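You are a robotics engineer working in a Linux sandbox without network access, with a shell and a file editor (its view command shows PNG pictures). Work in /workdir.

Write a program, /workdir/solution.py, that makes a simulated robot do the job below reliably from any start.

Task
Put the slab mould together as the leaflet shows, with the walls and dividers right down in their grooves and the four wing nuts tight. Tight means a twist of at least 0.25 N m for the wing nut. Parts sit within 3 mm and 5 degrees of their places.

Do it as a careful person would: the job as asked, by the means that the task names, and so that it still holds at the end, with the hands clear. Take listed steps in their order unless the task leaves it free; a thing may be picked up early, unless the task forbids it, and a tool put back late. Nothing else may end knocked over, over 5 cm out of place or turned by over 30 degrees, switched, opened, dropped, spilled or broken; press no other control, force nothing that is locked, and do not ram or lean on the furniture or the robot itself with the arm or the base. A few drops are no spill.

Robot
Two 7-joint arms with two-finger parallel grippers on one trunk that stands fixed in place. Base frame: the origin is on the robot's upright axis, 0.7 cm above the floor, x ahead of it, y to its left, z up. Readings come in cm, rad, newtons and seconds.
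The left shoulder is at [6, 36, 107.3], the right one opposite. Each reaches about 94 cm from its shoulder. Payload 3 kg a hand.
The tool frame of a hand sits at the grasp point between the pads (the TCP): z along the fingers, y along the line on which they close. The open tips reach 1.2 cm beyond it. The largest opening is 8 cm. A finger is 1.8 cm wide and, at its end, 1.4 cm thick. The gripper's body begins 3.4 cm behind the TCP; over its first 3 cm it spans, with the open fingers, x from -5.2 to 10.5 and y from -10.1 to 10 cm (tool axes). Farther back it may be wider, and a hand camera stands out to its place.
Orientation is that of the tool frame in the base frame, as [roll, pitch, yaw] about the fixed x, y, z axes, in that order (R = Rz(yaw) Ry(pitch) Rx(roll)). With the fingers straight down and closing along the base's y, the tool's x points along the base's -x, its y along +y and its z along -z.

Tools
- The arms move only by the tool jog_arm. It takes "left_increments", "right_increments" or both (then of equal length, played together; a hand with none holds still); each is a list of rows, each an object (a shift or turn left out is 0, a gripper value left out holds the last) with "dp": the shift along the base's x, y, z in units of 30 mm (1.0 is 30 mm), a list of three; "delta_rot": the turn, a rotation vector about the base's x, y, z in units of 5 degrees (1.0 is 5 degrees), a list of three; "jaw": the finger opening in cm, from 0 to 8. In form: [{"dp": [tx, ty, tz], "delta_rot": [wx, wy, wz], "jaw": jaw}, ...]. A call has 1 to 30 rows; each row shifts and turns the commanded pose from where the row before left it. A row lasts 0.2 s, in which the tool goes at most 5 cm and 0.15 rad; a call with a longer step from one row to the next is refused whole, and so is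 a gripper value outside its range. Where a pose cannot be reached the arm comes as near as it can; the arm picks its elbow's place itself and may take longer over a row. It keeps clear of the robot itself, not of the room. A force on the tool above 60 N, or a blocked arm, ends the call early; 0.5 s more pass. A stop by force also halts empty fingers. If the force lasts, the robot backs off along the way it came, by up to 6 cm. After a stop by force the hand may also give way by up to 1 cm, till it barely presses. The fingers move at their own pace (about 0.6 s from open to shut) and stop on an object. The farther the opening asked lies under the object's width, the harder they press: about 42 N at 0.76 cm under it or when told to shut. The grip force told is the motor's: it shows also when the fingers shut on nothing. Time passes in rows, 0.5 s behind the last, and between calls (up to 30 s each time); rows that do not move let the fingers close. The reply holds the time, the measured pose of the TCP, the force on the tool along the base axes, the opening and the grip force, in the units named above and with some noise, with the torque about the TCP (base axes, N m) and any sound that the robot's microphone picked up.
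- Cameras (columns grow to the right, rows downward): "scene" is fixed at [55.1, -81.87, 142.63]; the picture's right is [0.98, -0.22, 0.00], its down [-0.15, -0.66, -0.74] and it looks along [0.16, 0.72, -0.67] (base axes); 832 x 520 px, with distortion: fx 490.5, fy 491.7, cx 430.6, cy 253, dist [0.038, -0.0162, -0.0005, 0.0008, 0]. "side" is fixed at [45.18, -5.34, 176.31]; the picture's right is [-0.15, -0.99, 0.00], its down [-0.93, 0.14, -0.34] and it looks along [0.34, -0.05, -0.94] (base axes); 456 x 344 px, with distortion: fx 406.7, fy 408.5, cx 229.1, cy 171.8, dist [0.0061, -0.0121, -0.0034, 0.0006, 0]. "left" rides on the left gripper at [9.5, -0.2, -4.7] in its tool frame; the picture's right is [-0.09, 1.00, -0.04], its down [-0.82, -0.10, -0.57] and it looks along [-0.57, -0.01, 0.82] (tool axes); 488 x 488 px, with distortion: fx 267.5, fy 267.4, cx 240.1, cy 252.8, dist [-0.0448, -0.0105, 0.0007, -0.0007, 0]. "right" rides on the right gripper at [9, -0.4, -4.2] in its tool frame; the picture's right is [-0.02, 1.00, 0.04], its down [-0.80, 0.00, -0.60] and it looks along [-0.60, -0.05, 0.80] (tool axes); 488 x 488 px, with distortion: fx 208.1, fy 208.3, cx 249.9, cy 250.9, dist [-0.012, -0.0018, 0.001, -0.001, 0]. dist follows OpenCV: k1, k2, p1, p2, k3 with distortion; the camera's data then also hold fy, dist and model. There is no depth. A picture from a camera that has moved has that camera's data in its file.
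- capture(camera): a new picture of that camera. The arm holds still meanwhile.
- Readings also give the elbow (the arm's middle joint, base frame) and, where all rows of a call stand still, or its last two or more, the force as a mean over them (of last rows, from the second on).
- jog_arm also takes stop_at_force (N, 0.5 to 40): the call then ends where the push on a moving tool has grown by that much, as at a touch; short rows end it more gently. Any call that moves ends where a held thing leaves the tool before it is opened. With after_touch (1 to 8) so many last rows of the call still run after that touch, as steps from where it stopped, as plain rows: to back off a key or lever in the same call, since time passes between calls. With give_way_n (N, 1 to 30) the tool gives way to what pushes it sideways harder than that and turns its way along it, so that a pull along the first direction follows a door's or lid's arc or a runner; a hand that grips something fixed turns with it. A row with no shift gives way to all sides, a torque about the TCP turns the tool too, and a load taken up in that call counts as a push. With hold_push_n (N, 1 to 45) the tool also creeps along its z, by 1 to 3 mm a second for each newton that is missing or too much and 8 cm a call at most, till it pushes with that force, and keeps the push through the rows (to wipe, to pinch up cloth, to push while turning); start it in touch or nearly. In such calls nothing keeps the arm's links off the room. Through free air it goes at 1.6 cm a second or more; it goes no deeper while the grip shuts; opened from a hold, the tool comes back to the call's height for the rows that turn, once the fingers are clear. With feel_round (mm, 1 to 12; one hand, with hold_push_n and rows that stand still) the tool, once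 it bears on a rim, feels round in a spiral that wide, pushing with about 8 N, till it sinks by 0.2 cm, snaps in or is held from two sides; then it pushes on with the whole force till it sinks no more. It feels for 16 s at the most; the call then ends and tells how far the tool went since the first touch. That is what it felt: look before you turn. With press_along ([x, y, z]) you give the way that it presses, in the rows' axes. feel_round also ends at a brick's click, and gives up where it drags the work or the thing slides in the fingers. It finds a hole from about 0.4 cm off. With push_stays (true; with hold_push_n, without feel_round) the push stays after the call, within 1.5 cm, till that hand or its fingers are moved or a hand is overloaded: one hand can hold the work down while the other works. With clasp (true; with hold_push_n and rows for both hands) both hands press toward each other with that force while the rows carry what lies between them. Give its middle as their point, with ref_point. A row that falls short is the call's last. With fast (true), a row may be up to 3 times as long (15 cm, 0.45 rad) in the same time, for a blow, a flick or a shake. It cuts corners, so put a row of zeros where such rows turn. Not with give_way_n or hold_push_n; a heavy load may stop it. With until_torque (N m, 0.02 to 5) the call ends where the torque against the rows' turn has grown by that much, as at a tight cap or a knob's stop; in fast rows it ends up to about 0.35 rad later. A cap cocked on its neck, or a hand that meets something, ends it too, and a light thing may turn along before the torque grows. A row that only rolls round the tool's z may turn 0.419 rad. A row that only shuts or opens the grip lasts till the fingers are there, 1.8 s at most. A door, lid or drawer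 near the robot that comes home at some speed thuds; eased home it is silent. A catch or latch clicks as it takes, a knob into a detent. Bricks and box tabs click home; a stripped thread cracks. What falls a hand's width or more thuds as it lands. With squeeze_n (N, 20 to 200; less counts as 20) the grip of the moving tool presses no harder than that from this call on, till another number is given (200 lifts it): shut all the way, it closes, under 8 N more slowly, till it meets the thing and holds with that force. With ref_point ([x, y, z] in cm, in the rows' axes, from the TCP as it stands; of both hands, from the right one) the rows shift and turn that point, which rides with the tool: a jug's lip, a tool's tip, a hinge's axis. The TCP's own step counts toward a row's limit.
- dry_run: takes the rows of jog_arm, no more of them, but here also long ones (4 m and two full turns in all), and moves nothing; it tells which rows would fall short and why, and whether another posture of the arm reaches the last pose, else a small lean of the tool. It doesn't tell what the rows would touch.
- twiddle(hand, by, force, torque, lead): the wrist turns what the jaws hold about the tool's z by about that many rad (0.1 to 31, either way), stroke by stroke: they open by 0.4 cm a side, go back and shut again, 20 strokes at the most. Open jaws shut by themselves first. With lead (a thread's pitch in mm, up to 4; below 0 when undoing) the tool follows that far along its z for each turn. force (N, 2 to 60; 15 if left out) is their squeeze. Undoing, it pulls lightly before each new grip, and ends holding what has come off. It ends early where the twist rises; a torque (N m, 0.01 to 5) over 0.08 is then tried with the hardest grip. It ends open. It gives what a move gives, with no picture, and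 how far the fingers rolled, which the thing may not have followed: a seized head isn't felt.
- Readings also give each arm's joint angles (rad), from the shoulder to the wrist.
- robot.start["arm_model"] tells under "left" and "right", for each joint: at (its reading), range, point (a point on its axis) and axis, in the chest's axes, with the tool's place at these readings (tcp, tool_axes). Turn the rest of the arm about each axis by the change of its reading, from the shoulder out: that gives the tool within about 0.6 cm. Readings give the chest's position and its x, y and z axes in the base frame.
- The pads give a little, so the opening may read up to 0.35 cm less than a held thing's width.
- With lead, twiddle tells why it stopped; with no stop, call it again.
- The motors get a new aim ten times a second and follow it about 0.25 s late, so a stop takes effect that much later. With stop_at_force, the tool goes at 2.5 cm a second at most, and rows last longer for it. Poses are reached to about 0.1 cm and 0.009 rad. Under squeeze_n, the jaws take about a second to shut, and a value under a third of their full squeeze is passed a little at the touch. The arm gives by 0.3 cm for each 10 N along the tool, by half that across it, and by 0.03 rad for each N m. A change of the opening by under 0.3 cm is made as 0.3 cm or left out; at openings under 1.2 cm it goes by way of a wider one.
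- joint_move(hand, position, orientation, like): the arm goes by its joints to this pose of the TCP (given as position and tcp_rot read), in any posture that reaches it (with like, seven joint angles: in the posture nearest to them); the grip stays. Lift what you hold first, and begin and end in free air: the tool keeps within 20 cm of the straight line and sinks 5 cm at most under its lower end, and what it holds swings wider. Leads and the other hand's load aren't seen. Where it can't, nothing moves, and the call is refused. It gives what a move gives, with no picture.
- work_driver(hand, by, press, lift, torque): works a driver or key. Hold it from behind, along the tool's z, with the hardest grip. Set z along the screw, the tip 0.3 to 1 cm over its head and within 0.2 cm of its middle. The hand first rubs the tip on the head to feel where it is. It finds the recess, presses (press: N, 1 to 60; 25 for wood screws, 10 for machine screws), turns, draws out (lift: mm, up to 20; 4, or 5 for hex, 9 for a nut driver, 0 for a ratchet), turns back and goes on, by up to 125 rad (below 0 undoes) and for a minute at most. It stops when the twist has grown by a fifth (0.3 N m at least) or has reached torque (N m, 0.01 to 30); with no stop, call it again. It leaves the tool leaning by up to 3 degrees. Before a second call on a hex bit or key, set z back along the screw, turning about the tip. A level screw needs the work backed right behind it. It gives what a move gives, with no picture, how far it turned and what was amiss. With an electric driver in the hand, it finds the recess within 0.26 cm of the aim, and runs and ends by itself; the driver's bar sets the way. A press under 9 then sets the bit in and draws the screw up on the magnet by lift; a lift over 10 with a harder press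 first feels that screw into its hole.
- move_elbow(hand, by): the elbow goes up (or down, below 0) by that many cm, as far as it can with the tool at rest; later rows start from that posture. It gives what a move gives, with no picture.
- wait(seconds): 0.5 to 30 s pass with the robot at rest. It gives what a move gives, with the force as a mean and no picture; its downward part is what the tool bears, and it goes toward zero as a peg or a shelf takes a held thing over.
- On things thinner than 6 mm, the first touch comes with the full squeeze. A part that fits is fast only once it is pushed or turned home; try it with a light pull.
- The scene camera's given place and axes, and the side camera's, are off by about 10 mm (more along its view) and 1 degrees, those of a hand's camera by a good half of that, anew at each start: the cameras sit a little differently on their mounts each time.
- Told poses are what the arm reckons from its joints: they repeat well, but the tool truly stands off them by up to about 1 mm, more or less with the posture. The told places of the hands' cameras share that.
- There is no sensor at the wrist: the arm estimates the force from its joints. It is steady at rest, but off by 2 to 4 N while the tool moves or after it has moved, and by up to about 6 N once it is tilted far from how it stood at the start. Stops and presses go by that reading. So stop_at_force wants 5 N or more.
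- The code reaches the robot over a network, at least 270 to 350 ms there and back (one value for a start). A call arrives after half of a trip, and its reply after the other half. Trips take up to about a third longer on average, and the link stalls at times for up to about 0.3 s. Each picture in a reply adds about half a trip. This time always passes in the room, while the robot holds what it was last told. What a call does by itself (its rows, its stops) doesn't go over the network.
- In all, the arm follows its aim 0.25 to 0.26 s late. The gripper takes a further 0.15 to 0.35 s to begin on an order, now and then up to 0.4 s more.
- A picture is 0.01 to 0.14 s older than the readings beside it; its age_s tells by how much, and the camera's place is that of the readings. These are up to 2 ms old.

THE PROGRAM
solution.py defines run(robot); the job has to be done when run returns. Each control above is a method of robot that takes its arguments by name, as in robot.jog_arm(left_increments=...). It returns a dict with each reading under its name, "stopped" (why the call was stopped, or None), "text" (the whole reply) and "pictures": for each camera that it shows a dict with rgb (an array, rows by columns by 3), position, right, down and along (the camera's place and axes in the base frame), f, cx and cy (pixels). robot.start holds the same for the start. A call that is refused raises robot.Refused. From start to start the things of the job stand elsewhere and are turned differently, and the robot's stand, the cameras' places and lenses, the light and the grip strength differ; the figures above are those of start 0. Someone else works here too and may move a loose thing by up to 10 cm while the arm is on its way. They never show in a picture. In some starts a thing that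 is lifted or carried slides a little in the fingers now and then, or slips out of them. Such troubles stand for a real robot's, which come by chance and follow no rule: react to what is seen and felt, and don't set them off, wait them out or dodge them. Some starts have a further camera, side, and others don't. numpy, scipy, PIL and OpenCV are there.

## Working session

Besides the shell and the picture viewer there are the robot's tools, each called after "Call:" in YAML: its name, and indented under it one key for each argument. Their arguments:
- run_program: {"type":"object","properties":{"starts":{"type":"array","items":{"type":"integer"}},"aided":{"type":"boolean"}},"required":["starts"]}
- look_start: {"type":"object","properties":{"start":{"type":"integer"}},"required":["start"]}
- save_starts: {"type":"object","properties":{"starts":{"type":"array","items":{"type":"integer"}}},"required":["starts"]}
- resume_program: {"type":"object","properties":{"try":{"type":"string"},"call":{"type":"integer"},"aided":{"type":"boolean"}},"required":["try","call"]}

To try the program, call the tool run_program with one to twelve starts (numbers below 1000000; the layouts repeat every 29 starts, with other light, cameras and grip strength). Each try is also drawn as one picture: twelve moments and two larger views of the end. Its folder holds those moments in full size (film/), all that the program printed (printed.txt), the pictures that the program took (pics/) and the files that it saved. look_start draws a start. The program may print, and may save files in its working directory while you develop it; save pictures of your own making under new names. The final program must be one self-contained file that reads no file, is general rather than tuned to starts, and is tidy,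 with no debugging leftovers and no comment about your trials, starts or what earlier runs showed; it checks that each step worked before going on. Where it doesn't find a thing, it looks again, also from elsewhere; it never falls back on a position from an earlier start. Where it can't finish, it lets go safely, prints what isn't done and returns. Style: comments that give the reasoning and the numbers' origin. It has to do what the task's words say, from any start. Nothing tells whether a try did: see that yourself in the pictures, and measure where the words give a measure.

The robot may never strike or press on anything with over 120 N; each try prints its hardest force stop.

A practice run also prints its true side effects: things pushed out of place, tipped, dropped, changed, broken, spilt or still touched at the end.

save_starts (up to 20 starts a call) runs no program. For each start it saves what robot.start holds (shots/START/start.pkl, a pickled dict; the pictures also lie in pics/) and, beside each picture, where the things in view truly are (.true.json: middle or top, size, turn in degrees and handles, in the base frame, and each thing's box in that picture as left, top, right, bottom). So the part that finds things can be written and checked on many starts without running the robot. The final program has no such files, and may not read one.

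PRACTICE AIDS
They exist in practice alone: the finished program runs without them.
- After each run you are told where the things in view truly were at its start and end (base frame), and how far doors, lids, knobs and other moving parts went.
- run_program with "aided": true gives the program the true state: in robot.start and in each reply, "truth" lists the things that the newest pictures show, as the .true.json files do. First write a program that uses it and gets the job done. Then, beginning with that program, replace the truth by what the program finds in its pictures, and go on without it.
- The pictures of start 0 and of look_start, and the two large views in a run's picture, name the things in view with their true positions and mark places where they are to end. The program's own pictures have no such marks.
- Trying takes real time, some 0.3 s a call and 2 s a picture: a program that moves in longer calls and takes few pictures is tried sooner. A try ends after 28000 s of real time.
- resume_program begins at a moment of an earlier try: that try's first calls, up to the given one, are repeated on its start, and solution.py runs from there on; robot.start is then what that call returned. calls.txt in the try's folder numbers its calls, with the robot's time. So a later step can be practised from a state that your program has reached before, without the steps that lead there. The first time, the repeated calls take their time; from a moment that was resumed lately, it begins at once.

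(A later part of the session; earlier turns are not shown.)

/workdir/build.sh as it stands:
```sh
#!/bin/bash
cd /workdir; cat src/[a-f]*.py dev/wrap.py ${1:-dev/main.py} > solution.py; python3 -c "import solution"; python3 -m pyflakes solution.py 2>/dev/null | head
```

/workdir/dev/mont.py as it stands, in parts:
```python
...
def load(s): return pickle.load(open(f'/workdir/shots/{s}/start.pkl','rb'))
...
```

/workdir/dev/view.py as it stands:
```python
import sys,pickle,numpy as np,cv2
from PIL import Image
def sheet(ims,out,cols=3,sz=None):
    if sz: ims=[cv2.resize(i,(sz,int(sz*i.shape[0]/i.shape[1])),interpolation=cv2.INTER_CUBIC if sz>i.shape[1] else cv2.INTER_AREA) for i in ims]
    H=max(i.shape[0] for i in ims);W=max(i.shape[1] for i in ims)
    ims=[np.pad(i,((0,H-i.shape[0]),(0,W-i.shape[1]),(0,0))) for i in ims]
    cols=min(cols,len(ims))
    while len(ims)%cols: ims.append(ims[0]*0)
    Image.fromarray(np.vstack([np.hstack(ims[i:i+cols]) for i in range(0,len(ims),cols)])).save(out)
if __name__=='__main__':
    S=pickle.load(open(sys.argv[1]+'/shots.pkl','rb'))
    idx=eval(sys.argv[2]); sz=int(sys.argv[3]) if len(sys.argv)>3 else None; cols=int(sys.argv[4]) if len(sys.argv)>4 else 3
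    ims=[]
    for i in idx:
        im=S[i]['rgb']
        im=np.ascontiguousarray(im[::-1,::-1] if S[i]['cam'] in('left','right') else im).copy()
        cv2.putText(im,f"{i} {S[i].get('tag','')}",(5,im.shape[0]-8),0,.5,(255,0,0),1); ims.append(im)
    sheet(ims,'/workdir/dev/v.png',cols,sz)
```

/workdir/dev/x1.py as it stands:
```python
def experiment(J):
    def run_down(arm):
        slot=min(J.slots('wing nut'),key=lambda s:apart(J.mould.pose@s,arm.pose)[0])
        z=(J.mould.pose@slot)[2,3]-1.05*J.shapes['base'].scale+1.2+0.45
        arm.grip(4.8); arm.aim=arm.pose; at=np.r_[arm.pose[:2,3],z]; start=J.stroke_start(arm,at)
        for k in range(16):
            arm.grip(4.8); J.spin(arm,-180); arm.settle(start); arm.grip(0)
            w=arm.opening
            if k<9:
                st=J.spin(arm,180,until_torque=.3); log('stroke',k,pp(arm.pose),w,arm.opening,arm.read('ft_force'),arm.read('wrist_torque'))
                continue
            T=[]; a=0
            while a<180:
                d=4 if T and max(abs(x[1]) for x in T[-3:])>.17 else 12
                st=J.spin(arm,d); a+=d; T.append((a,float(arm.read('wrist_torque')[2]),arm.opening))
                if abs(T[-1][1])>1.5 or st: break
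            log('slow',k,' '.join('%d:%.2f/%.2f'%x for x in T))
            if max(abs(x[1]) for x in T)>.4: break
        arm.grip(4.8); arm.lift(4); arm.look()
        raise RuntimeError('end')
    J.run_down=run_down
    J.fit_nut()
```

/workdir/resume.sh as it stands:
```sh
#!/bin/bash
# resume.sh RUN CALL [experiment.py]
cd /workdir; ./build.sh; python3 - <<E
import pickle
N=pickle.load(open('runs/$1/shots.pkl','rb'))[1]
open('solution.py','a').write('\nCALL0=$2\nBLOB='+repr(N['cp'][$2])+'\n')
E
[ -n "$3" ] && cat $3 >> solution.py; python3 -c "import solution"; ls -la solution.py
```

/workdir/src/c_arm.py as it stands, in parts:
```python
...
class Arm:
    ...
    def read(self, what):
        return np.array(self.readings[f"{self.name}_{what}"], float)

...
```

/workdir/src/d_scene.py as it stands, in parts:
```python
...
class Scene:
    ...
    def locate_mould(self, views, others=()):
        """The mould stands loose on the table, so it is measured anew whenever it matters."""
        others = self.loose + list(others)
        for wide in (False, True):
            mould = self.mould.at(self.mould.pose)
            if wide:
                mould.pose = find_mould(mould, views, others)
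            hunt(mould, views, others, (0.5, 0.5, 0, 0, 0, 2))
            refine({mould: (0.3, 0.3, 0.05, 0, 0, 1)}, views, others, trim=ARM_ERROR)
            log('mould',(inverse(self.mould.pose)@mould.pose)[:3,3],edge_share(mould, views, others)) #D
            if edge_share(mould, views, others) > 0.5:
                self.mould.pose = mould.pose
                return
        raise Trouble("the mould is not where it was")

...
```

```bash
cd /workdir && cat src/b1_shapes.py src/b2_view.py
```

```text
# --------------------------------------------------------------------------
# Shapes of the kit and of the gripper
# --------------------------------------------------------------------------

class Shape:
    """A union of convex solids, with sample points along its outer edges."""

    def __init__(self, solids, scale=1.0, spacing=0.5, above=-np.inf):
        self.solids = [np.unique(np.array(corners, float), axis=0) for corners in solids]
        hulls = [np.unique(ConvexHull(corners).equations.round(6), axis=0) for corners in self.solids]
        self.planes = np.concatenate(hulls)
        self.firsts = np.cumsum([0] + [len(planes) for planes in hulls[:-1]])
        points, normals = [], []
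        for corners, planes in zip(self.solids, hulls):
            touching = abs(corners @ planes[:, :3].T + planes[:, 3]) < 1e-3
            for pair in itertools.combinations(range(len(planes)), 2):
                ends = corners[touching[:, pair].all(1)]
                if len(ends) == 2:
                    count = int(np.linalg.norm(ends[1] - ends[0]) / spacing) + 1
                    points += list(ends[0] + np.outer((np.arange(count) + 0.5) / count, ends[1] - ends[0]))
                    normals += [planes[pair, :3]] * count
        points, normals = np.array(points), np.array(normals)
        # Where another solid continues one of the two faces there is no edge.
        free = np.all([self.outside(points + np.array(mix) @ normals) > 0
                       for mix in ((0.02, 0.02), (0.02, -0.01), (-0.01, 0.02))], axis=0)
        free &= points[:, 2] > above
        self.points, self.normals = points[free], normals[free]
        self.tangents = unit(np.cross(self.normals[:, 0], self.normals[:, 1]))
        # A blunt edge shows only where it is part of the outline.
        self.sharp = (self.normals[:, 0] * self.normals[:, 1]).sum(1) < 0.3
        self.scale = 1.0
        self.resize(scale)

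    def resize(self, factor):
        self.scale *= factor
        self.points = self.points * factor
        self.planes[:, 3] *= factor
        self.solids = [corners * factor for corners in self.solids]
        self.corners = np.concatenate(self.solids)
        self.low, self.high = self.corners.min(0), self.corners.max(0)
        self.size = self.high - self.low

    def outside(self, points):
        """How far points lie outside (a lower bound; below 0 inside)."""
        heights = points @ self.planes[:, :3].T + self.planes[:, 3]
        return np.maximum.reduceat(heights, self.firsts, axis=1).min(1)

    def hides(self, eye, points, margin):
        """Which lines of sight from the eye to the points pass through the shape."""
        rays = (points - eye).T + 1e-9
        a, b = (self.low - margin - eye)[:, None] / rays, (self.high + margin - eye)[:, None] / rays
        hidden = np.minimum(a, b).max(0, initial=0) < np.maximum(a, b).min(0, initial=1)
        if hidden.any():   # only lines through the bounding box need the full test
            rate = rays.T[hidden] @ self.planes[:, :3].T + 1e-12
            crossing = (margin - self.planes[:, :3] @ eye - self.planes[:, 3]) / rate
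            enters = np.maximum.reduceat(np.where(rate < 0, crossing, 0), self.firsts, axis=1).clip(0, None)
            leaves = np.minimum.reduceat(np.where(rate > 0, crossing, 1), self.firsts, axis=1).clip(None, 1)
            hidden[hidden] = (enters < leaves).any(1)
        return hidden


class Body:
    """A shape of some kind at a pose."""

    def __init__(self, kind, shape, at):
        self.kind, self.shape, self.pose = kind, shape, at

    def at(self, other_pose):
        return Body(self.kind, self.shape, other_pose)

    @property
    def centre(self):
        return self.pose[:3, 3]

    @property
    def points(self):
        return apply(self.pose, self.shape.points)

    @property
    def corners(self):
        return apply(self.pose, self.shape.corners)

    def outside(self, points):
        return self.shape.outside(apply(inverse(self.pose), points))

    def hides(self, eye, points, margin):
        back = inverse(self.pose)
        return self.shape.hides(apply(back, eye), apply(back, points), margin)

    def gap(self, others, enough=1.0):
        """The smallest distance to other bodies, counted up to `enough`."""
        least = enough
        for other in others:
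            for a, b in ((self, other), (other, self)):
                points = apply(inverse(a.pose) @ b.pose, b.shape.points)
                near = ((points > a.shape.low - enough) & (points < a.shape.high + enough)).all(1)
                if near.any():
                    least = min(least, a.shape.outside(points[near]).min())
        return least


def box(*spans):
    """Corners of a box; each span is (low, high), or a length about zero."""
    return list(itertools.product(*[s if np.ndim(s) else (-s / 2, s / 2) for s in spans]))


def rod(x, y, diameter, heights, sides=12):
    return [(x + diameter / 2 * np.cos(a), y + diameter / 2 * np.sin(a), z)
            for a in np.arange(sides) * 2 * np.pi / sides for z in heights]


def combed(size, at, width, y=None, z=None):
    """The three blocks that two cuts of this width at x = -at and +at leave."""
    spans = ((-size[0] / 2, -at - width / 2), 2 * at - width, (at + width / 2, size[0] / 2))
    return [box(span, y or size[1], z or size[2]) for span in spans]


# The kit's proportions, for a base 29.6 long. Kits differ in size by some
# percent, all parts alike, so the scale is measured on the base. The base's
# origin is the middle of its white floor, a part's origin is its own middle.
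SIZES = {"base": (29.6, 23.2, 2.25), "long wall": (26.9, 1.2, 5.6), "short wall": (16.2, 1.2, 5.6),
         "white divider": (22.2, 0.4, 4.9), "blue divider": (15.16, 0.4, 4.9),
         "clamp bar": (23.4, 2.2, 1.3), "wing nut": (3.6, 1.5, 2.1)}
FLOOR = box(21.04, 15.06, (0, 0)) + box(21.1, 15.12, (-0.6, -0.03))
GROOVE_DEPTH = 0.6
STUDS = [(x, y) for x in (-11.25, 11.25) for y in (-10.25, 10.25)]
STUD_TOP = 7.25
WING = ((0.55, -0.85), (1.8, -0.15), (1.8, 0.65), (1.45, 1.05), (1.0, 1.05), (0.55, -0.15))
SOLIDS = {
    "floor": [FLOOR],
    "base": [box(29.5, 23.1, (-2.25, -GROOVE_DEPTH)), FLOOR]
    + [box(29.5, (8.92 * s, 11.55 * s), (-GROOVE_DEPTH, -0.04)) for s in (-1, 1)]
    + [box((13.54 * s, 14.75 * s), 17.84, (-GROOVE_DEPTH, -0.04)) for s in (-1, 1)]
    + [rod(x, y, 0.6, (0, STUD_TOP), 8) for x, y in STUDS],
    # A wall's grooves are on its +y face.
    "long wall": [box(26.9, (-0.6, 0.1), 5.6)] + combed(SIZES["long wall"], 11.25, 1.35, y=(0.1, 0.6)),
    "short wall": [box(16.2, (-0.6, 0.1), 5.6)] + combed(SIZES["short wall"], 2.617, 0.52, y=(0.1, 0.6)),
    # White dividers are slotted from above, blue ones from below.
    "white divider": [box(22.2, 0.4, (-2.45, 0))] + combed(SIZES["white divider"], 3.617, 0.5, z=(0, 2.45)),
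    "blue divider": [box(15.16, 0.4, (0, 2.45))] + combed(SIZES["blue divider"], 2.617, 0.5, z=(-2.45, 0)),
    "clamp bar": [box(*SIZES["clamp bar"])],
    "wing nut": [rod(0, 0, 1.5, (-1.05, -0.15))]
    + [[(s * x, y, z) for x, z in WING for y in (-0.2, 0.2)] for s in (-1, 1)],
}


@functools.lru_cache(maxsize=None)
def finger_shape(opening):
    """Both fingers in the tool frame: pads 1.8 x 1.4, thickening toward the body."""
    inner = opening / 2
    return Shape([[(x, s * (inner + y), z) for x in (-wide, wide) for y, z in outline] for s in (-1, 1)
                  for wide, outline in ((0.9, ((0, 1.2), (1.4, 1.2), (1.45, -0.6), (0, -0.6))),
                                        (1.05, ((0, -0.6), (1.5, -0.6), (2.6, -2.3), (2.6, -3.4), (0, -3.4))))],
                 spacing=0.3)


PALM = Shape([box(4.2, 20.4, (-10, -3.4)), box((-5.2, -2), 3.2, (-8.4, -4.4))])
WRIST = Shape([box((2, 11), 3.2, (-9, -4.6)), rod(0, 0, 11, (-28, -10), 8)], spacing=1.0)


def gripper(tool, opening):
    """Fingers, palm, and the wrist with its camera, as bodies."""
    return [Body("hand", shape, tool) for shape in (finger_shape(round(opening, 1)), PALM, WRIST)]


# --------------------------------------------------------------------------
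# Pictures, and fitting shapes to their edges
# --------------------------------------------------------------------------

class View:
    """One picture of a hand camera, with the camera's pose and the hands in it."""

    def __init__(self, picture, arm, hands):
        self.arm, self.hands = arm, hands
        # Blur mixes light linearly, so edges are only unbiased with the gamma undone.
        self.light = (picture["rgb"].astype(np.float32) / 255) ** 2.2
        u, _, vt = np.linalg.svd(np.column_stack([picture["right"], picture["down"], picture["along"]]))
        self.told = pose(picture["position"], u @ vt)
        self.trim = np.zeros(6)   # the arm's own error in this posture
        self.focal = np.array([picture["f"], picture.get("fy", picture["f"])])
        self.middle = np.array([picture["cx"], picture["cy"]])
        self.distortion = picture.get("dist", np.zeros(5))
        self.materials = {}

    @property
    def pose(self):
        return nudged(self.told, self.arm.mount + self.trim)

    def project(self, points):
        local = apply(inverse(self.pose), points)
        x, y = (np.clip(local[..., k] / np.maximum(local[..., 2], 1e-3), -1.5, 1.5) for k in (0, 1))
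        k1, k2, p1, p2, k3 = self.distortion
        r = np.minimum(x * x + y * y, 2.5)
        radial = 1 + r * (k1 + r * (k2 + r * k3))
        pixels = np.stack([x * radial + 2 * p1 * x * y + p2 * (r + 2 * x * x),
                           y * radial + 2 * p2 * x * y + p1 * (r + 2 * y * y)], -1) * self.focal + self.middle
        return np.where((r < 2.2)[..., None], pixels, -1000.0)

    def framed(self, pixels):
        return ((pixels > 3) & (pixels < np.array(self.light.shape[1::-1]) - 4)).all(-1)

    def sees(self, points, bodies=(), margin=0.1):
        """Which points are in the picture, and behind neither a hand nor a body."""
        eye = self.pose[:3, 3]
        seen = self.framed(self.project(points))
        for body in self.hands + list(bodies):
            if seen.any():
                seen[seen] = ~body.hides(eye, points[seen], 0.25 if body.kind == "hand" else margin)
        return seen

    def likeness(self, material):
        """A picture of how much each pixel looks like the material, from 0 to 1.

        Colours are log ratios against the base's white floor. Wood and brass have
        red over blue by 0.3 or more, the grey boards by -0.1, blue plastic by -0.6
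        or less; the table has green over red by 0.2. Light comes from above, so
        weighing by brightness sets top faces off from side faces.
        """
        if material not in self.materials:
            red, green, blue = np.moveaxis(np.log(self.light / self.arm.white + 0.01) / 2.2, 2, 0)
            bright = np.exp(np.maximum(red, blue)).clip(0, 1.2)
            warm, cold = ramp(red - blue, 0.05, 0.3), ramp(blue - red, 0.3, 0.55)
            tint = np.maximum(abs(red - green), abs(red - blue))
            slope = ndimage.gaussian_gradient_magnitude(green, 1.5) + ndimage.gaussian_gradient_magnitude(tint, 1.5)
            self.materials[material] = np.float32({
                "plain": ramp(slope, 0.05, 0.03) * (1 - warm) * (1 - cold),
                "pale wood": warm * bright, "dark wood": warm, "blue": cold * bright,
                "white": ramp(tint, 0.2, 0.1) * ramp(bright, 0.45, 1.1),
                "brass": warm * ramp(2 * green - red - blue, -0.02, 0.12),
                "table": ramp(green - red, 0.07, 0.13) * ramp(green - blue, -0.09, -0.04),
                "floor": ramp(np.exp(blue), 0.3, 0.75) - ramp(red - green, 0.1, 0.25)}[material])
        return self.materials[material]

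    def edges(self, body, others):
        """The body's visible edge points: their pixels, the edge's normal in the
        picture, and the pixels along that normal per cm that the point moves."""
        shape, eye = body.shape, self.pose[:3, 3]
        facing = np.einsum("nkc,nc->nk", shape.normals, apply(inverse(body.pose), eye) - shape.points) > 0
        shown = np.flatnonzero(facing.any(1) & (shape.sharp | ~facing.all(1)))
        lifted = apply(body.pose, shape.points[shown] + 0.02 * shape.normals[shown].sum(1))
        shown = shown[self.sees(lifted, [b for b in others if b is not body]) & ~body.hides(eye, lifted, 0)]
        points = apply(body.pose, shape.points[shown])
        pixels = self.project(points)
        slopes = (self.project(points[:, None] + 0.01 * np.eye(3)) - pixels[:, None]) / 0.01
        along = np.einsum("nc,ncp->np", shape.tangents[shown] @ body.pose[:3, :3].T, slopes)
        across = unit(along[:, ::-1] * (1, -1))
        # An edge that points at the camera has no length in the picture.
        keep = np.linalg.norm(along, axis=1) > 0.25 * np.linalg.norm(slopes, axis=(1, 2))
        return points[keep], pixels[keep], across[keep], np.einsum("ncp,np->nc", slopes, across)[keep]

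    def contrast(self, pixels, across, reach, dark=0.02):
        """Relative change of colour per pixel, in half-pixel steps across each edge.
        Edges between colours dimmer than `dark` count for little."""
        steps = np.arange(-2 * reach - 2, 2 * reach + 3) / 2
        line = pixels[:, None] + steps[:, None] * across[:, None]
        colours = sum(sample(self.light, line + k * across[:, None, ::-1] * (1, -1)) for k in (-1, 0, 1)) / 3
        level = ndimage.uniform_filter1d(colours.mean(2), 25, axis=1, mode="reflect") + dark
        change = ndimage.gaussian_filter1d(colours, 1.2, axis=1, order=1, mode="nearest")
        # Wood grain and shadows change brightness only, so a change of hue counts double.
        brightening = unit(colours) * (change * unit(colours)).sum(2, keepdims=True)
        return (np.linalg.norm(2 * change - brightening, axis=2) / level)[:, 2:-2]

    def offsets(self, pixels, across, reach, dark=0.02):
        """Pixels from each predicted edge to the likeliest real one, and a weight."""
        contrast = self.contrast(pixels, across, reach, dark)
        before, here, after = contrast[:, :-2], contrast[:, 1:-1], contrast[:, 2:]
        steps = np.arange(1 - 2 * reach, 2 * reach) / 2
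        merit = np.where((here >= before) & (here > after), here * np.exp(-(steps / reach) ** 2), 0)
        best = (np.arange(len(pixels)), merit.argmax(1))
        peak = (before - after)[best] / np.minimum((before - 2 * here + after)[best], -1e-6) / 4
        return steps[best[1]] + peak.clip(-0.25, 0.25), edginess(merit[best])


def sample(image, pixels):
    pixels = pixels.astype(np.float32)
    return cv2.remap(image, pixels[..., 0], pixels[..., 1], cv2.INTER_LINEAR, borderMode=cv2.BORDER_REPLICATE)


def ramp(values, zero, one):
    return np.clip((values - zero) / (one - zero), 0, 1)


def edginess(contrast):
    """0 for grain and noise (under about 0.1 a pixel), toward 1 for a clear edge."""
    return contrast ** 2 / (contrast ** 2 + 0.2 ** 2)


def leverage(frame, points, gradients):
    """Pixels that edge points move per cm and per degree of a frame's own motion."""
    pulls = gradients @ frame[:3, :3]
    return np.hstack([pulls, np.radians(np.cross(apply(inverse(frame), points), pulls))])


def hunt(body, views, others, spread):
    """Coarse search: try random steps of the given spread, keep what lies best on edges."""
    spread, random = np.array(spread, float), np.random.default_rng(0)
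    for share in (1.0, 0.3):
        levers, profiles, reach = [], [], 40
        for view in views:
            points, pixels, across, gradients = view.edges(body, others)
            if len(points):
                levers.append(leverage(body.pose, points, gradients))
                profiles.append(edginess(view.contrast(pixels, across, reach)))
        if not levers:
            return
        levers, profiles = np.concatenate(levers), np.concatenate(profiles)
        steps = np.zeros((1, 6))
        for width, blur in ((1.0, 3.0), (0.4, 2.0), (0.15, 1.0), (0.06, 0.5)):
            smooth = ndimage.gaussian_filter1d(profiles, blur, axis=1)
            smooth[:, [0, -1]] = 0
            # Changing only some axes at a time keeps what is already right.
            jumps = random.normal(size=(1200, 6)) * spread * share * width * (random.random((1200, 6)) < 0.6)
            steps = np.vstack([steps, steps[random.integers(len(steps), size=1200)] + jumps])
            columns = np.rint(2 * (steps @ levers.T + reach)).astype(int).clip(0, 4 * reach)
            merit = smooth[np.arange(len(levers)), columns].mean(1)
            steps = steps[np.argsort(-merit)[:20]]
        body.pose = nudged(body.pose, steps[0])


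def refine(spreads, views, others, mount=None, trim=None, reaches=(4, 3, 2, 2), dark=0.02):
    """Least-squares fit of edges. `spreads` gives each free body the doubt about its
    pose (6 numbers, a 7th for its scale); `mount` and `trim` free the cameras too."""
    spreads = dict(spreads)
    bodies = list(spreads)
    if mount is not None:
        spreads.update({view.arm: mount for view in views})
    if trim is not None:
        spreads.update({view: trim for view in views})
    ends = np.cumsum([len(spread) for spread in spreads.values()])
    columns = {key: slice(end - len(spreads[key]), end) for key, end in zip(spreads, ends)}
    doubt = np.concatenate(list(spreads.values()))
    moved = np.zeros(len(doubt))
    for reach in reaches:
        blocks = []
        for view, body in itertools.product(views, bodies):
            points, pixels, across, gradients = view.edges(body, list(others) + bodies)
            if len(points):
                rows = np.zeros((len(points), len(doubt)))
                growth = ((points - body.centre) * gradients).sum(1)
                rows[:, columns[body]] = np.c_[leverage(body.pose, points, gradients), growth][:, :len(spreads[body])]
                for key in (view, view.arm):
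                    if key in columns:
                        rows[:, columns[key]] = -leverage(view.pose, points, gradients)
                blocks.append((rows * doubt, *view.offsets(pixels, across, reach, dark)))
        if not blocks:
            return
        rows, offsets, strength = map(np.concatenate, zip(*blocks))
        step = np.zeros(len(doubt))
        for _ in range(6):
            # Neighbouring points share their errors, so each counts as good to 1 px only.
            weight = strength / (1 + ((offsets - rows @ step) / (reach / 5)) ** 2)
            step = np.linalg.solve((rows.T * weight) @ rows + np.eye(len(doubt)), (rows.T * weight) @ offsets - moved)
        moved += step
        for key, span in columns.items():
            change = (step * doubt)[span]
            if isinstance(key, Body):
                key.pose = nudged(key.pose, change)
                if len(change) > 6:
                    key.shape.resize(1 + change[6])
            elif isinstance(key, View):
                key.trim += change
            else:
                key.mount += change


def edge_share(body, views, others):
    """The share of the body's visible edges that the pictures confirm."""
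    found = []
    for view in views:
        _, pixels, across, _ = view.edges(body, others)
        if len(pixels):
            offsets, strength = view.offsets(pixels, across, 3)
            found += list((abs(offsets) < 1.0) & (strength > 0.2))
    return sum(found) / (len(found) + 5)
```

```bash
cd /workdir && cat src/b3_search.py
```

```text
# --------------------------------------------------------------------------
# Finding things
# --------------------------------------------------------------------------

BOARD = 0.78   # the boards on which the parts are laid out raise them by this much
ARM_ERROR = (0.02, 0.02, 0.02, 0.05, 0.05, 0.05)   # of a told pose, between nearby postures
CAMERA_ERROR = (0.05, 0.05, 0.05, 0.12, 0.12, 0.12)   # with what calibration leaves of the mount's
MATERIALS = {"long wall": "pale wood", "short wall": "pale wood", "white divider": "white",
             "blue divider": "blue", "clamp bar": "dark wood", "wing nut": "brass"}


class Grid:
    """A level raster onto which pictures are laid. Only what lies at the raster's
    height falls on the same cells in every picture."""

    def __init__(self, middle, half, cell):
        self.cell = cell
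        self.axes = [np.arange(m - h, m + h, cell) for m, h in zip(middle, np.broadcast_to(half, 2))]

    def points(self, height):
        return np.stack(np.broadcast_arrays(self.axes[0][:, None], self.axes[1], height), -1)

    def layers(self, views, material, height, bodies=(), steep=0.5):
        """Each view's likeness on the raster; NaN where it is hidden or seen too flat."""
        points = self.points(height)
        skip = max(1, round(0.75 / self.cell))
        sparse = points[skip // 2::skip, skip // 2::skip]
        layers = [np.full(points.shape[:2], np.nan, np.float32)]
        for view in views:
            seen = unit(view.pose[:3, 3] - sparse)[..., 2] > steep
            seen[seen] = view.sees(sparse[seen], bodies, 0.3)
            seen = np.pad(seen, (0, 1)).repeat(skip, 0).repeat(skip, 1)[:len(points), :points.shape[1]]
            if seen.any():
                window = ndimage.find_objects(seen.astype(int))[0]
                layer = layers[0].copy()
                layer[window] = sample(view.likeness(material), view.project(points[window]))
                layers.append(np.where(seen, layer, np.nan))
        return np.array(layers)

    def agreed(self, layers, share, least=2):
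        """The value that all but this share of the views reach; 0 where too few look."""
        count = np.isfinite(layers).sum(0)
        rank = np.rint(share * (count - 1)).astype(int).clip(0)
        return np.where(count >= least, np.take_along_axis(np.sort(layers, axis=0), rank[None], 0)[0], 0)

    def rectangles(self, image, length, width, flank, step=2):
        """Places where a rectangle stands out from all four flanks, best first,
        as (merit, x, y, yaw)."""
        rows, columns = np.nonzero(image > 0.2)
        if len(rows) * self.cell ** 2 < 0.3 * length * width:
            return []
        middle = np.array([rows.min() + rows.max(), columns.min() + columns.max()]) / 2
        half = int(np.hypot(np.ptp(rows), np.ptp(columns)) / 2 + 4 / self.cell)
        long, wide, band = (2 * int(size / self.cell / 2) + 1 for size in (length, 0.9 * width, flank))
        found = []
        for yaw in range(0, 180, step):
            spin = turn(yaw * Z)[:2, :2]
            to_image = np.c_[spin, middle - spin @ (half, half)]
            turned = cv2.warpAffine(np.float32(image), to_image[::-1], (2 * half, 2 * half),
                                    flags=cv2.WARP_INVERSE_MAP | cv2.INTER_LINEAR)
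            merit = cv2.blur(turned, (long, wide))
            for axis, size, kernel, weight in ((0, width, (long, band), 0.6), (1, length, (band, wide), 0.4)):
                outer, away = cv2.blur(turned, kernel), round((size + flank) / 2 / self.cell) + 1
                merit -= weight * np.maximum(np.roll(outer, away, axis), np.roll(outer, -away, axis))
            for row, column in np.argwhere((merit > 0.12) & (merit == cv2.dilate(merit, np.ones((wide + 4, long))))):
                at = to_image @ (column, row, 1) * self.cell + (self.axes[0][0], self.axes[1][0])
                found.append((float(merit[row, column]), *at, yaw))
        best = []
        for place in sorted(found, reverse=True):
            if len(best) < 5 and all(np.hypot(place[1] - b[1], place[2] - b[2]) > 1.2 for b in best):
                best.append(place)
        return best

    def lookup(self, image, points):
        index = [np.rint((points[..., k] - axis[0]) / self.cell).astype(int).clip(0, len(axis) - 1)
                 for k, axis in enumerate(self.axes)]
        return image[tuple(index)]


def colour_share(body, views, others, unseen=0.0):
    """How well the body's upper faces show its material, in the worst stretch of its length."""
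    upward = (body.shape.normals @ body.pose[2, :3]).max(1) > 0.6
    inset = (body.shape.points - 0.15 * body.shape.normals.sum(1))[upward]
    points = apply(body.pose, inset) + 0.1 * Z
    stretches = int(body.shape.size[0] / 4) + 1
    stretch = ((inset[:, 0] / body.shape.size[0] + 0.5) * stretches).astype(int)
    hits, counts = np.zeros((2, stretches))
    for view in views:
        seen = view.sees(points, [b for b in others if b is not body], 0) & (unit(view.pose[:3, 3] - points)[:, 2] > 0.4)
        if seen.any():
            likeness = sample(view.likeness(MATERIALS[body.kind]), view.project(points[seen])[None])[0]
            hits += np.bincount(stretch[seen], likeness > 0.25, stretches)
            counts += np.bincount(stretch[seen], minlength=stretches)
    return (hits / counts.clip(1))[counts > 6].min() if (counts > 6).mean() > 0.4 else unseen


def find_floor(views, heights):
    """The base's white floor, roughly: a bright rectangle in a frame of red wood."""
    grid, found = Grid((75, 0), (35, 55), 0.75), []
    for height in heights:
        image = grid.agreed(grid.layers(views, "floor", height, steep=0.35), 0.5, least=1)
        found += [(*place, height) for place in grid.rectangles(image, 20.7, 14.8, 2.5, step=5)[:1]]
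    merit, x, y, yaw, height = max(found, default=(0,) * 5)
    return pose((x, y, height), turn(yaw * Z)) if merit > 0.7 else None


def find_mould(mould, views, others):
    """The mould's rough pose after it was moved: where its rim and walls fall on wood
    and a band around it does not."""
    grid = Grid(mould.centre[:2], 35, 0.5)
    wood = grid.agreed(grid.layers(views, "dark wood", mould.centre[2], others, steep=0.25) - 0.5, 0.3, least=1)
    spots = Grid((0, 0), (17, 14), 0.7).points(0).reshape(-1, 3)
    beyond = (abs(spots[:, :2]) - mould.shape.high[:2]).max(1)
    spots, weights = spots[abs(beyond) < 2], -np.sign(beyond[abs(beyond) < 2])
    shifts = Grid((0, 0), 13, 0.5).points(0).reshape(-1, 3)
    found = []
    for spin in range(-30, 31, 3):
        turned = nudged(mould.pose, (0, 0, 0, 0, 0, spin))
        merits = grid.lookup(wood, apply(turned, spots) + shifts[:, None]) @ weights
        found.append((merits.max(), shifted(turned, shifts[merits.argmax()])))
    return max(found, key=lambda f: f[0])[1]


def calibrate(views, rough):
    """Fit one camera's mount, and the floor's place and size, to the floor's outline.

    The mounts sit up to 1.5 cm and 1 degree off their told places, far more than
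    the grooves forgive. The base lies flat, so its tilt is not left free.
    """
    floor = Body("floor", Shape(SOLIDS["floor"], 0.98, above=-0.05), rough)
    free, mount = {floor: (2, 2, 2, 0, 0, 5, 0.04)}, (0.5, 0.5, 0.8, 0.5, 0.5, 0.5)
    refine(free, views, [], mount, reaches=(40, 25, 15, 8, 5), dark=1.0)
    refine(free, views, [], mount, ARM_ERROR, reaches=(3, 2, 2))
    if edge_share(floor, views, []) < 0.85:
        raise Trouble("the pictures of the base do not agree")
    patch = apply(floor.pose, Grid((0, 0), (8, 5), 1.0).points(0).reshape(-1, 3))
    views[0].arm.white = np.median(np.concatenate(
        [sample(view.light, view.project(patch)[None])[0][view.sees(patch)] for view in views]), axis=0)
    for view in views:
        view.materials.clear()
    return floor


def resting(body, shift=0.3, spin=2.0):
    """The spread for a fit in which a body may shift, but turn about the upright only."""
    return (shift, shift, shift, *spin * abs(body.pose[2, :3]))


def look_alikes(body):
    """The poses with the same outline: grooves on the other face, slots the other way up."""
    flips = {"long wall": Z, "short wall": Z, "white divider": X, "blue divider": X}
    return [body] + ([body.at(body.pose @ pose(rotation=turn(180 * flips[body.kind])))] if body.kind in flips else [])


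def cut_darkness(body, views, others):
    """How much darker the pictures are in the body's grooves or slots than beside them."""
    at, beside = {"long wall": (11.25, 1.3), "short wall": (2.617, 0.9),
                  "white divider": (3.617, 0.9), "blue divider": (2.617, 0.9)}[body.kind]
    if "wall" in body.kind:
        spots = [(0.62, z) for z in (-1, 0.5, 2)] + [(0.36, z) for z in (-2.82, 2.82)] * 3
    else:
        way = 1 if body.kind == "white divider" else -1
        spots = [(y, way * z) for y in (-0.22, 0.22) for z in (0.5, 1.2, 1.9)] + [(0, way * 2.47)] * 3
    spots = np.array([(x, y, z) for x in (-at, at) for y, z in spots])
    points = apply(body.pose, (spots[:, None] + np.outer((0, -beside, beside), X)) * body.shape.scale)
    ratios = []
    for view in views:
        seen = view.sees(points.reshape(-1, 3), [body, *others], 0).reshape(-1, 3).all(1)
        if seen.any():
            colours = np.log(sample(view.light, view.project(points[seen])) + 0.01)
            # A slot goes right through and may show something brighter behind it.
            steps = colours[:, 1:] - colours[:, :1]
            ratios += list((steps.mean(2) if "wall" in body.kind else abs(steps).max(2)).min(1))
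    return sum(ratios) / (len(ratios) + 3)


def prism(kind, outline, low, high, spacing=2.0):
    """An upright body over the convex hull of an outline."""
    outline = np.asarray(outline, float)
    corners = [(*corner, z) for corner in outline[ConvexHull(outline).vertices] for z in (low, high)]
    return Body(kind, Shape([corners], spacing=spacing), pose())


class Bench:
    """The table: its height and outline, the room's wall, the leaflet and the boards."""

    def __init__(self, views, base):
        self.height = base.corners[:, 2].min()
        self.middle = np.array([*base.centre[:2], self.height])
        self.grid = Grid((80, 0), (40, 85), 0.5)
        cells, bare = self.grid.points(self.height), self.shows("table", views, 0.8) > 0.5
        labels, _ = ndimage.label(ndimage.binary_opening(bare, iterations=3))
        top = cells[(labels > 0) & (np.bincount(labels.ravel())[labels] > 400)][:, :2]
        if not len(top):
            raise Trouble("the table is not in view")
        hull = ConvexHull(top)
        self.outline = hull.equations
        lengths = np.linalg.norm(np.diff(top[hull.simplices], axis=1)[:, 0], axis=1)
        self.axes = turn(heading(-self.outline[np.argmax(lengths * (self.outline[:, 0] < -0.9))]) * Z)
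        # The table stands in a corner: a wall of the room rises at its left end.
        left = (top @ self.axes[:2, 1]).max()
        self.room = Body("room", Shape([box(400, (left - 1, left + 50), 400)], spacing=500), pose(rotation=self.axes))
        # Supports are modelled a little low, so that what rests on them is clear of them.
        corners = cv2.boxPoints(cv2.minAreaRect(np.float32(top)))
        self.fixtures = [self.room, prism("table", corners, self.height - 3, self.height - 0.4, 500)]
        # The leaflet is the one broad white thing behind the base; it stands about 30 high.
        depth, aside, _ = np.moveaxis((cells - base.centre) @ self.axes, 2, 0)
        behind = (depth > ((base.corners - base.centre) @ self.axes[:, 0]).max()) & (abs(aside) < 30)
        behind &= ~bare & (self.inside(cells) > 0)
        paper = ndimage.binary_dilation(behind & (self.shows("white", views, 0.5) > 0.3), iterations=10, mask=behind)
        labels, count = ndimage.label(ndimage.binary_opening(paper, iterations=3))
        if count:
            foot = cells[labels == np.bincount(labels[labels > 0]).argmax()][:, :2]
            self.fixtures.append(prism("leaflet", foot, self.height, self.height + 30))

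    def shows(self, material, views, share):
        return self.grid.agreed(self.grid.layers(views, material, self.height, steep=0.3), share, least=1)

    def inside(self, points):
        """How far points lie within the table's outline."""
        return -(points[..., :2] @ self.outline[:, :2].T + self.outline[:, 2]).max(-1)

    def boards(self, views, mould):
        """The broad things besides mould and leaflet that cover the table."""
        cells = self.grid.points(self.height + 0.5)
        covered = self.grid.agreed(1 - self.grid.layers(views, "table", self.height + BOARD), 0.2) > 0.5
        covered &= self.inside(cells) > 0
        for body in self.fixtures + [mould]:
            covered[covered] = body.outside(cells[covered]) > 0.7
        labels, count = ndimage.label(ndimage.binary_opening(covered, np.ones((9, 9))))
        outlines = [np.float32(cells[labels == k + 1][:, :2]) for k in range(count)]
        return [prism("board", cv2.boxPoints(cv2.minAreaRect(outline)), self.height - 1, self.height + BOARD - 0.4, 0.5)
                for outline in outlines if len(outline) > 800]


def unexplained(grid, views, material, support, height, others, bench):
    """Where nearly all views show the material at this height over a support,
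    within the table and where no known thing stands."""
    layers = grid.layers(views, material, support + height - 0.1, others, steep=0.6)
    if material in ("white", "blue"):   # a divider's top is under two cells wide: allow a cell's error
        layers = layers * 0 + ndimage.maximum_filter(np.nan_to_num(layers), (1, 3, 3))
    image = grid.agreed(layers, 0.15)
    feet = grid.points(support + 0.2)[image > 0.05]
    image[image > 0.05] *= np.all([bench.inside(feet) > 0] + [b.outside(feet) > 0.1 for b in others], axis=0)
    return image


def find_slab(thing, views, others, bench, grid, supports, rolls=(0,)):
    """The best place for a wall, divider or bar that is not among `others`, or None.

    Its upper face is searched at the height it would have on each support, standing
    (roll 0) or lying (roll 90); the edges then confirm and refine what was found.
    """
    places = []
    for support, roll in itertools.product(supports, rolls):
        length, width, height = abs(turn(roll * X) @ thing.shape.size)
        image = unexplained(grid, views, MATERIALS[thing.kind], support, height, others, bench)
        places += [(merit, pose((x, y, support + height / 2), turn(yaw * Z) @ turn(roll * X)))
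                   for merit, x, y, yaw in grid.rectangles(image, length, width, 0.7)]
    best, best_merit = None, 0.0
    for merit, place in sorted(places, key=lambda p: -p[0])[:10]:
        if merit * 0.9 > best_merit:
            body = thing.at(place)
            hunt(body, views, others, resting(body, 0.25, 1.0))
            refine({body: resting(body)}, views, others, reaches=(3, 2, 2))
            edges, colour = edge_share(body, views, others), colour_share(body, views, others)
            if edges > 0.4 and colour > 0.5 and merit * edges * colour > best_merit and body.gap(others) > -0.15:
                best, best_merit = body, merit * edges * colour
    if best and best.kind != "clamp bar":
        best = max(look_alikes(best), key=lambda b: cut_darkness(b, views, others))
        refine({best: resting(best)}, views, others, reaches=(2, 2))
    return best


def find_nut(thing, views, others, bench, grid, supports):
    """The most distinct nut that is not among `others`, or None."""
    spots = []
    for support in supports:
        image = ndimage.gaussian_filter(unexplained(grid, views, "brass", support, 0.9, others, bench), 0.6 / grid.cell)
        peaks = (image > 0.15) & (image == ndimage.maximum_filter(image, round(3 / grid.cell)))
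        spots += zip(image[peaks], grid.points(support + 0.8)[peaks])
    for _, spot in sorted(spots, key=lambda s: -s[0])[:6]:
        nut, merit = fit_nut(thing, spot, views, others)
        if merit > 0.0 and nut.gap(others) > -0.3:
            return nut
    return None


def fit_nut(thing, spot, views, others):
    """The nut near a spot, and how well it fits. Glints make edges on brass unreliable,
    so the pose is the one whose outline sinks best into the brass of all views."""
    around = spot + np.array(box(2.0, 2.0, (0, 0.8)))
    depths = []
    for view in views:
        if unit(view.pose[:3, 3] - spot)[2] > 0.4 and view.sees(around, others).all():
            brass = view.likeness("brass") > 0.5
            pixel = np.linalg.norm(np.diff(view.project(spot + np.outer((0, 1), view.pose[:3, 0])), axis=0))
            depth = ndimage.distance_transform_edt(brass) - ndimage.distance_transform_edt(~brass) + 0.5 - brass
            depths.append((view, np.float32(ndimage.gaussian_filter(depth, 0.7) / pixel), pixel))
    if len(depths) < 2:
        return thing, -1.0
    depths = sorted(depths, key=lambda d: -d[2])[:6]

    def poses(states):
        """A state is x, y, z, yaw, the tip about the wings' line and the roll about the bore."""
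        return Rotation.from_euler("ZXZ", states[:, 3:], degrees=True).as_matrix(), states[:, :3]

    def merits(states):
        rotations, places = poses(states)
        points = np.einsum("sij,pj->spi", rotations, thing.shape.corners) + places[:, None]
        sunk = np.array([sample(depth, view.project(points)) for view, depth, _ in depths])
        return 1 - np.log1p(((0.25 - sunk).clip(0) / 0.2) ** 2).mean((0, 2))

    random, results = np.random.default_rng(0), []
    for tip, roll in ((0, 0), (90, 12)):
        states = np.array([(*spot, yaw, tip, 0) for yaw in range(0, 360, 10)])
        for width in (1, 0.6, 0.4, 0.25, 0.15, 0.1, 0.05):
            jumps = random.normal(size=(600, 6)) * (0.3, 0.3, 0.4, 15, 0, roll) * width
            states = np.vstack([states, states[random.integers(len(states), size=600)] + jumps])
            states = states[np.argsort(-merits(states))[:15]]
        results.append((merits(states[:1])[0], pose(states[0, :3], poses(states[:1])[0][0])))
    merit, place = max(results, key=lambda r: r[0])
    return thing.at(place), merit
```

```bash
cd /workdir && grep -n -A28 "CHECKPOINT 371" runs/014_start1/log.txt | cut -c1-220; grep -h -B1 "on stud" runs/014_*/log.txt | grep mould; cat dev/at.py; cat dev/fit.py; cat /tmp/t7.py
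```

```text
266: 863.1 CHECKPOINT 371 fit_nut cpu 65
267- 893.5 update [('wing nu', 0.85), ('wing nu', 0.98), ('wing nu', 0.99), ('wing nu', 1.0)]
268- 893.5 nut fit 0.31 (array([ 0.11,  0.15, -0.08]), array([0., 0., 1.]))
269- 893.5 pick left wing nut [69.  19.3 76.8] y11 tilt0 off [0.   0.   0.41] open 2.81 cost 1.71
270- 901.3   there 1.00 opening 2.77
271- 905.8   left -0.01 grip 1.26 span 1.41 dz -0.01 [0.9 0.7 1. ]
272- 918.6 mould [-0.05 -0.23  0.1 ] 0.57
273- 924.4   STOP left stopped in row 8 (left hand): the force on the tool changed by as much as was asked; the commanded pose now lies on the row's line [-0.1  0.1  0. ] 
274- 924.4   on stud -0.29 [-0.1  0.1  0. ]
275- 927.4   turned -0.56 [-10.7   3.3   4.7] [ 0.13 -0.01 -0.04] 1.26
276- 928.8   STOP left stopped in row 2 (left hand): the force on the tool changed by as much as was asked; the commanded pose now lies on the row's line [ 1.5 -1.6 -0.7] 
277- 928.8   pulled 0.00 [ 1.5 -1.6 -0.7] 1.26
278- 937.0   stroke 0 [ 54.8 -12.7  84.6] y180 tilt0 84.64 1.26 1.26 [ 5.2 -0.3  0.2] 0.04 [-0.04  0.21  0.01]
279- 945.8   stroke 1 [ 54.6 -12.7  84.5] y180 tilt0 84.51 1.26 1.26 [-0.2  0.4  0.9] -0.01 [ 0.08 -0.01 -0.02]
280- 953.6   stroke 2 [ 54.5 -12.7  84.5] y180 tilt0 84.46 1.26 1.26 [0.8 1.8 1.5] -0.08 [0.14 0.13 0.03]
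281- 962.4   stroke 3 [ 54.5 -12.7  84.4] y179 tilt0 84.37 1.26 1.26 [-3.3  1.4  0.3] -0.08 [0.16 0.03 0.04]
282- 971.3   stroke 4 [ 54.5 -12.7  84.3] y179 tilt0 84.29 1.26 1.26 [-1.7  0.1 -0.1] -0.12 [ 0.01  0.23 -0.04]
283- 980.0   stroke 5 [ 54.4 -12.7  84.2] y179 tilt0 84.21 1.26 1.26 [-3.8  1.5  0.8] -0.03 [ 0.15 -0.06  0.07]
284- 988.7   stroke 6 [ 54.4 -12.8  84.1] y179 tilt0 84.10 1.26 1.26 [-3.2 -0.3  0.1] -0.07 [ 0.13  0.22 -0.12]
285- 997.6   stroke 7 [ 54.4 -12.7  84. ] y179 tilt0 84.05 1.26 1.26 [-3.3 -1.  -0.2] 0.04 [-0.03  0.16 -0.02]
286-1006.4   stroke 8 [ 54.4 -12.6  84. ] y180 tilt0 83.96 0.36 0.36 [-4.   4.8  0.8] 0.00 [ 0.16 -0.22  0.14]
287-1014.6   stroke 9 [ 54.5 -12.8  84. ] y179 tilt0 83.99 0.00 0.00 [1.7 0.7 2.4] 0.01 [-0.01  0.14  0.  ]
288-1023.2   stroke 10 [ 54.6 -12.7  83.8] y179 tilt1 83.83 0.00 0.00 [ 0.9 -0.3 -0.5] -0.13 [ 0.22  0.06 -0.07]
289-1031.5   stroke 11 [ 54.6 -12.8  83.8] y179 tilt0 83.77 0.00 0.00 [0.1 0.5 0.3] 0.00 [-0.08  0.27 -0.02]
290-1040.0   stroke 12 [ 54.6 -12.6  83.7] y179 tilt0 83.66 0.00 0.00 [ 1.1 -0.8 -0.7] 0.04 [ 0.03  0.06 -0.03]
291-1048.6   stroke 13 [ 54.6 -12.6  83.6] y179 tilt0 83.59 0.00 0.00 [0.4 0.5 0.3] -0.05 [0.01 0.07 0.08]
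292-1057.3   stroke 14 [ 54.6 -12.7  83.4] y180 tilt0 83.44 0.00 0.00 [-0.8 -0.4  0. ] -0.01 [0.02 0.04 0.02]
293-1065.8   stroke 15 [ 54.5 -12.7  83.4] y179 tilt0 83.38 0.00 0.00 [-0.6 -0.3 -0.2] 0.01 [0.13 0.09 0.02]
294-1074.4   stroke 16 [ 54.6 -12.7  83.4] y179 tilt0 83.39 0.00 0.00 [-1.2  0.7  0.2] -0.06 [-0.04 -0.16 -0.09]
# at.py run:t run:t ...  -> last picture before time t
exec(open('/workdir/dev/off.py').read())
ims=[]
for a in sys.argv[1:]:
    r,t=a.split(':'); S=pickle.load(open(f'/workdir/runs/{r}/shots.pkl','rb'))[0]
    i=max(i for i,p in enumerate(S) if p['t']<=float(t)); im=np.ascontiguousarray(cv2.imdecode(S[i]['png'],1)[::-1,::-1])
    cv2.putText(im,f"{r} #{i} {S[i]['t']}",(5,480),0,.5,(255,0,0),1); ims.append(im)
sheet(ims,'/workdir/dev/v.png',3)
exec(open('/workdir/dev/off.py').read())
def load_run(run):
    V,arms=load_views('/workdir/runs/'+run); N=pickle.load(open('/workdir/runs/'+run+'/shots.pkl','rb'))[1]
    for h in arms: arms[h].mount,arms[h].white=N['arms'][h]
    import zlib
    st=dec(pickle.loads(zlib.decompress(N['cp'][max(N['cp'])])))
    return V,arms,N,st
w=open('/workdir/dev/wrap.py').read(); exec(w[w.index('def enc'):w.index('def checkpoint')])
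def fit_of(N,st,V,i):
    f=next(f for f in N['fits'] if i in [k[0] for k in f[0]])
    for k,t,td in f[0]: V[k].trim=t.copy(); V[k].told=td
    sh=st['shapes']
    solids=[apply(p,c) for k,p in f[4] for c in sh[k].solids]
    return Body(f[1],sh[f[1]],f[2]),Body('base',Shape(sh['base'].solids+solids),f[3]),[V[k[0]] for k in f[0]]
if sys.argv[0].endswith('fit.py'):
    V,arms,N,st=load_run(sys.argv[1]); ims=[]
    for i in eval(sys.argv[2]):
        p,m,_=fit_of(N,st,V,i); ims.append(overlay(V[i],[p,m],k=2))
    cv2.imwrite('/workdir/dev/v.png',np.hstack(ims)[...,::-1])
exec(open('/workdir/dev/fit.py').read())
def chain(m,q):
    T=np.eye(4); P=[];A=[]
    for p,a,d in zip(np.array(m['point']),unit(m['axis']),np.array(q)-m['at']):
        P.append(apply(T,p)); A.append(T[:3,:3]@a); R=turn(np.degrees(d)*a); T=T@pose(p-R@p,R)
    return T@pose(m['tcp'],np.array(m['tool_axes']).T),np.array(P),np.array(A)
def step(m,q,goal,W=np.ones(7)):
    for _ in range(3):
        T,P,A=chain(m,q); Jm=np.c_[np.cross(A,T[:3,3]-P)/100,A].T*W
        e=np.r_[(goal[:3,3]-T[:3,3])/100,np.radians(rotvec_of(goal[:3,:3]@T[:3,:3].T))]
        q=q+W*(Jm.T@np.linalg.solve(Jm@Jm.T+1e-5*np.eye(6),e))
    return q
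def swivel(m,q):
    _,P,_=chain(m,q); u=unit(P[4]-P[0]); up=unit(Z-u[2]*u); e=P[3]-P[0]
    return np.degrees(np.arctan2(e@np.cross(up,u),e@up))
if __name__=='__main__':
  for s,h in ((11,'left'),(8,'left'),(11,'right')):
    R=FRobot(s); m=R.start['arm_model'][h]; ch=np.array(R.start['chest position']); arm=Arm(R,h,R.start)
    N=pickle.load(open(f'runs/014_start{s}/shots.pkl','rb'))[1]
    C=[c for c in N['calls'] if c[2]==h]; out=[]
    for a,b in zip(C,C[1:]):
        if b[3]<6 or sum(apart(a[6],b[6]))<8: continue
        q=a[7]
        for g in arm.route(a[6],b[6]): q=step(m,q,shifted(g,-ch))
        out.append('%d:%.0f>%.0f(%.0f)'%(b[0],swivel(m,a[7]),swivel(m,b[7]),swivel(m,q)))
    print(s,h,' '.join(out[:75]))
```

```bash
cd /workdir && cat dev/off.py; python3 - <<'EOF'
exec(open('/workdir/dev/off.py').read())
S=pickle.load(open('runs/015_start1/shots.pkl','rb'))[0]
print(len(S),[ (p['cam'],p['t']) for p in S])
ims=[np.ascontiguousarray(cv2.imdecode(p['png'],1)[::-1,::-1]) for p in S[-3:]]
sheet(ims,'dev/v.png',3)
EOF
```

```text
"""offline helpers: load recorded shots into the program's own classes"""
import sys,glob,pickle,time,os
sys.path.insert(0,'/workdir/dev')
from view import sheet
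from lay import things
for f in sorted(glob.glob('/workdir/src/*.py')): exec(compile(open(f).read(),f,'exec'))
np.set_printoptions(suppress=True,precision=3,linewidth=200)
class FArm:
    def __init__(s,name): s.name=name; s.mount=np.zeros(6); s.white=np.full(3,.6); s.side=1 if name=='left' else -1
def load_views(path):
    S=pickle.load(open(path+'/shots.pkl','rb'))
    if isinstance(S,tuple): S=S[0]
    arms={n:FArm(n) for n in ('left','right')}; V=[]
    for p in S:
        if p['cam'] not in arms: V.append(None); continue
        if 'png' in p: p['rgb']=cv2.imdecode(p['png'],1)
        hands=gripper(pose(p['tcp'],p['R']),p.get('jaw',8))[:2]
        if 'other' in p: hands+=gripper(*p['other'])
        v=View(p,arms[p['cam']],hands); v.tag=p.get('tag',''); v.pic=p; V.append(v)
    return V,arms
KIND={'slab':'base','long m':'long wall','short m':'short wall','long w':'white divider','short b':'blue divider','clamp':'clamp bar','wing':'wing nut'}
def kind_of(t): return next((v for k,v in KIND.items() if t['name'].startswith(k)),None)
def overlay(v,bodies,others=None,k=2,crop=None,meas=True):
    im=cv2.resize((v.light**(1/2.2)*255).astype('uint8'),None,fx=k,fy=k,interpolation=cv2.INTER_CUBIC)
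    for b in bodies:
        P,u,n,g=v.edges(b,others if others is not None else bodies)
        if not len(P): continue
        d,w=v.offsets(u,n,3)
        for q,dd,ww in zip(u,d,w):
            x,y=np.rint((q+.5)*k-.5).astype(int); im[y:y+1+(k>2),x:x+1+(k>2)]=(0,255,0) if abs(dd)<1 and ww>.2 else (255,0,0)
    if crop:
        c=((v.project(crop[0])+.5)*k).astype(int).clip(crop[1]*k,im.shape[0]-crop[1]*k); im=im[c[1]-crop[1]*k:c[1]+crop[1]*k,c[0]-crop[1]*k:c[0]+crop[1]*k]
    return np.ascontiguousarray(im[::-1,::-1])
NOTES={}
def log(*a): print(' '.join('%.2f'%x if isinstance(x,(float,np.floating)) else str(x) for x in a))
def pp(T): return '%s y%.0f tilt%.0f'%(T[:3,3].round(1),heading(-T[:3,0]),angle_between(T[:3,2],-Z))
class FRobot:
    def __init__(s,n): s.start=pickle.load(open(f'/workdir/shots/{n%29}/start.pkl','rb'))
7 [('left', 874.8), ('left', 888.2), ('left', 892.9), ('left', 901.7), ('left', 914.5), ('left', 916.7), ('left', 918.9)]
```

View /workdir/dev/v.png

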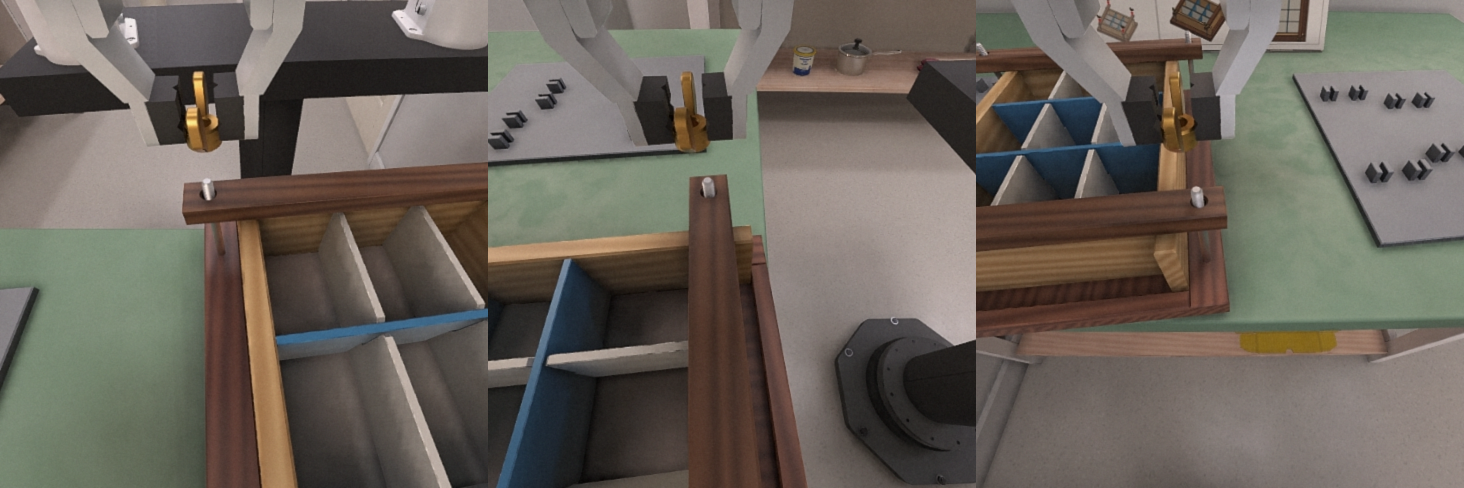

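```bash
cd /workdir && sed -i 's/if edge_share(mould, views, others) > 0.5:/if edge_share(mould, views, others) > 0.4:/' src/d_scene.py && ./resume.sh 014_start1 371 dev/x1.py
```

```text
-rw-r--r-- 1 agent agent 280257 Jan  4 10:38 solution.py
```

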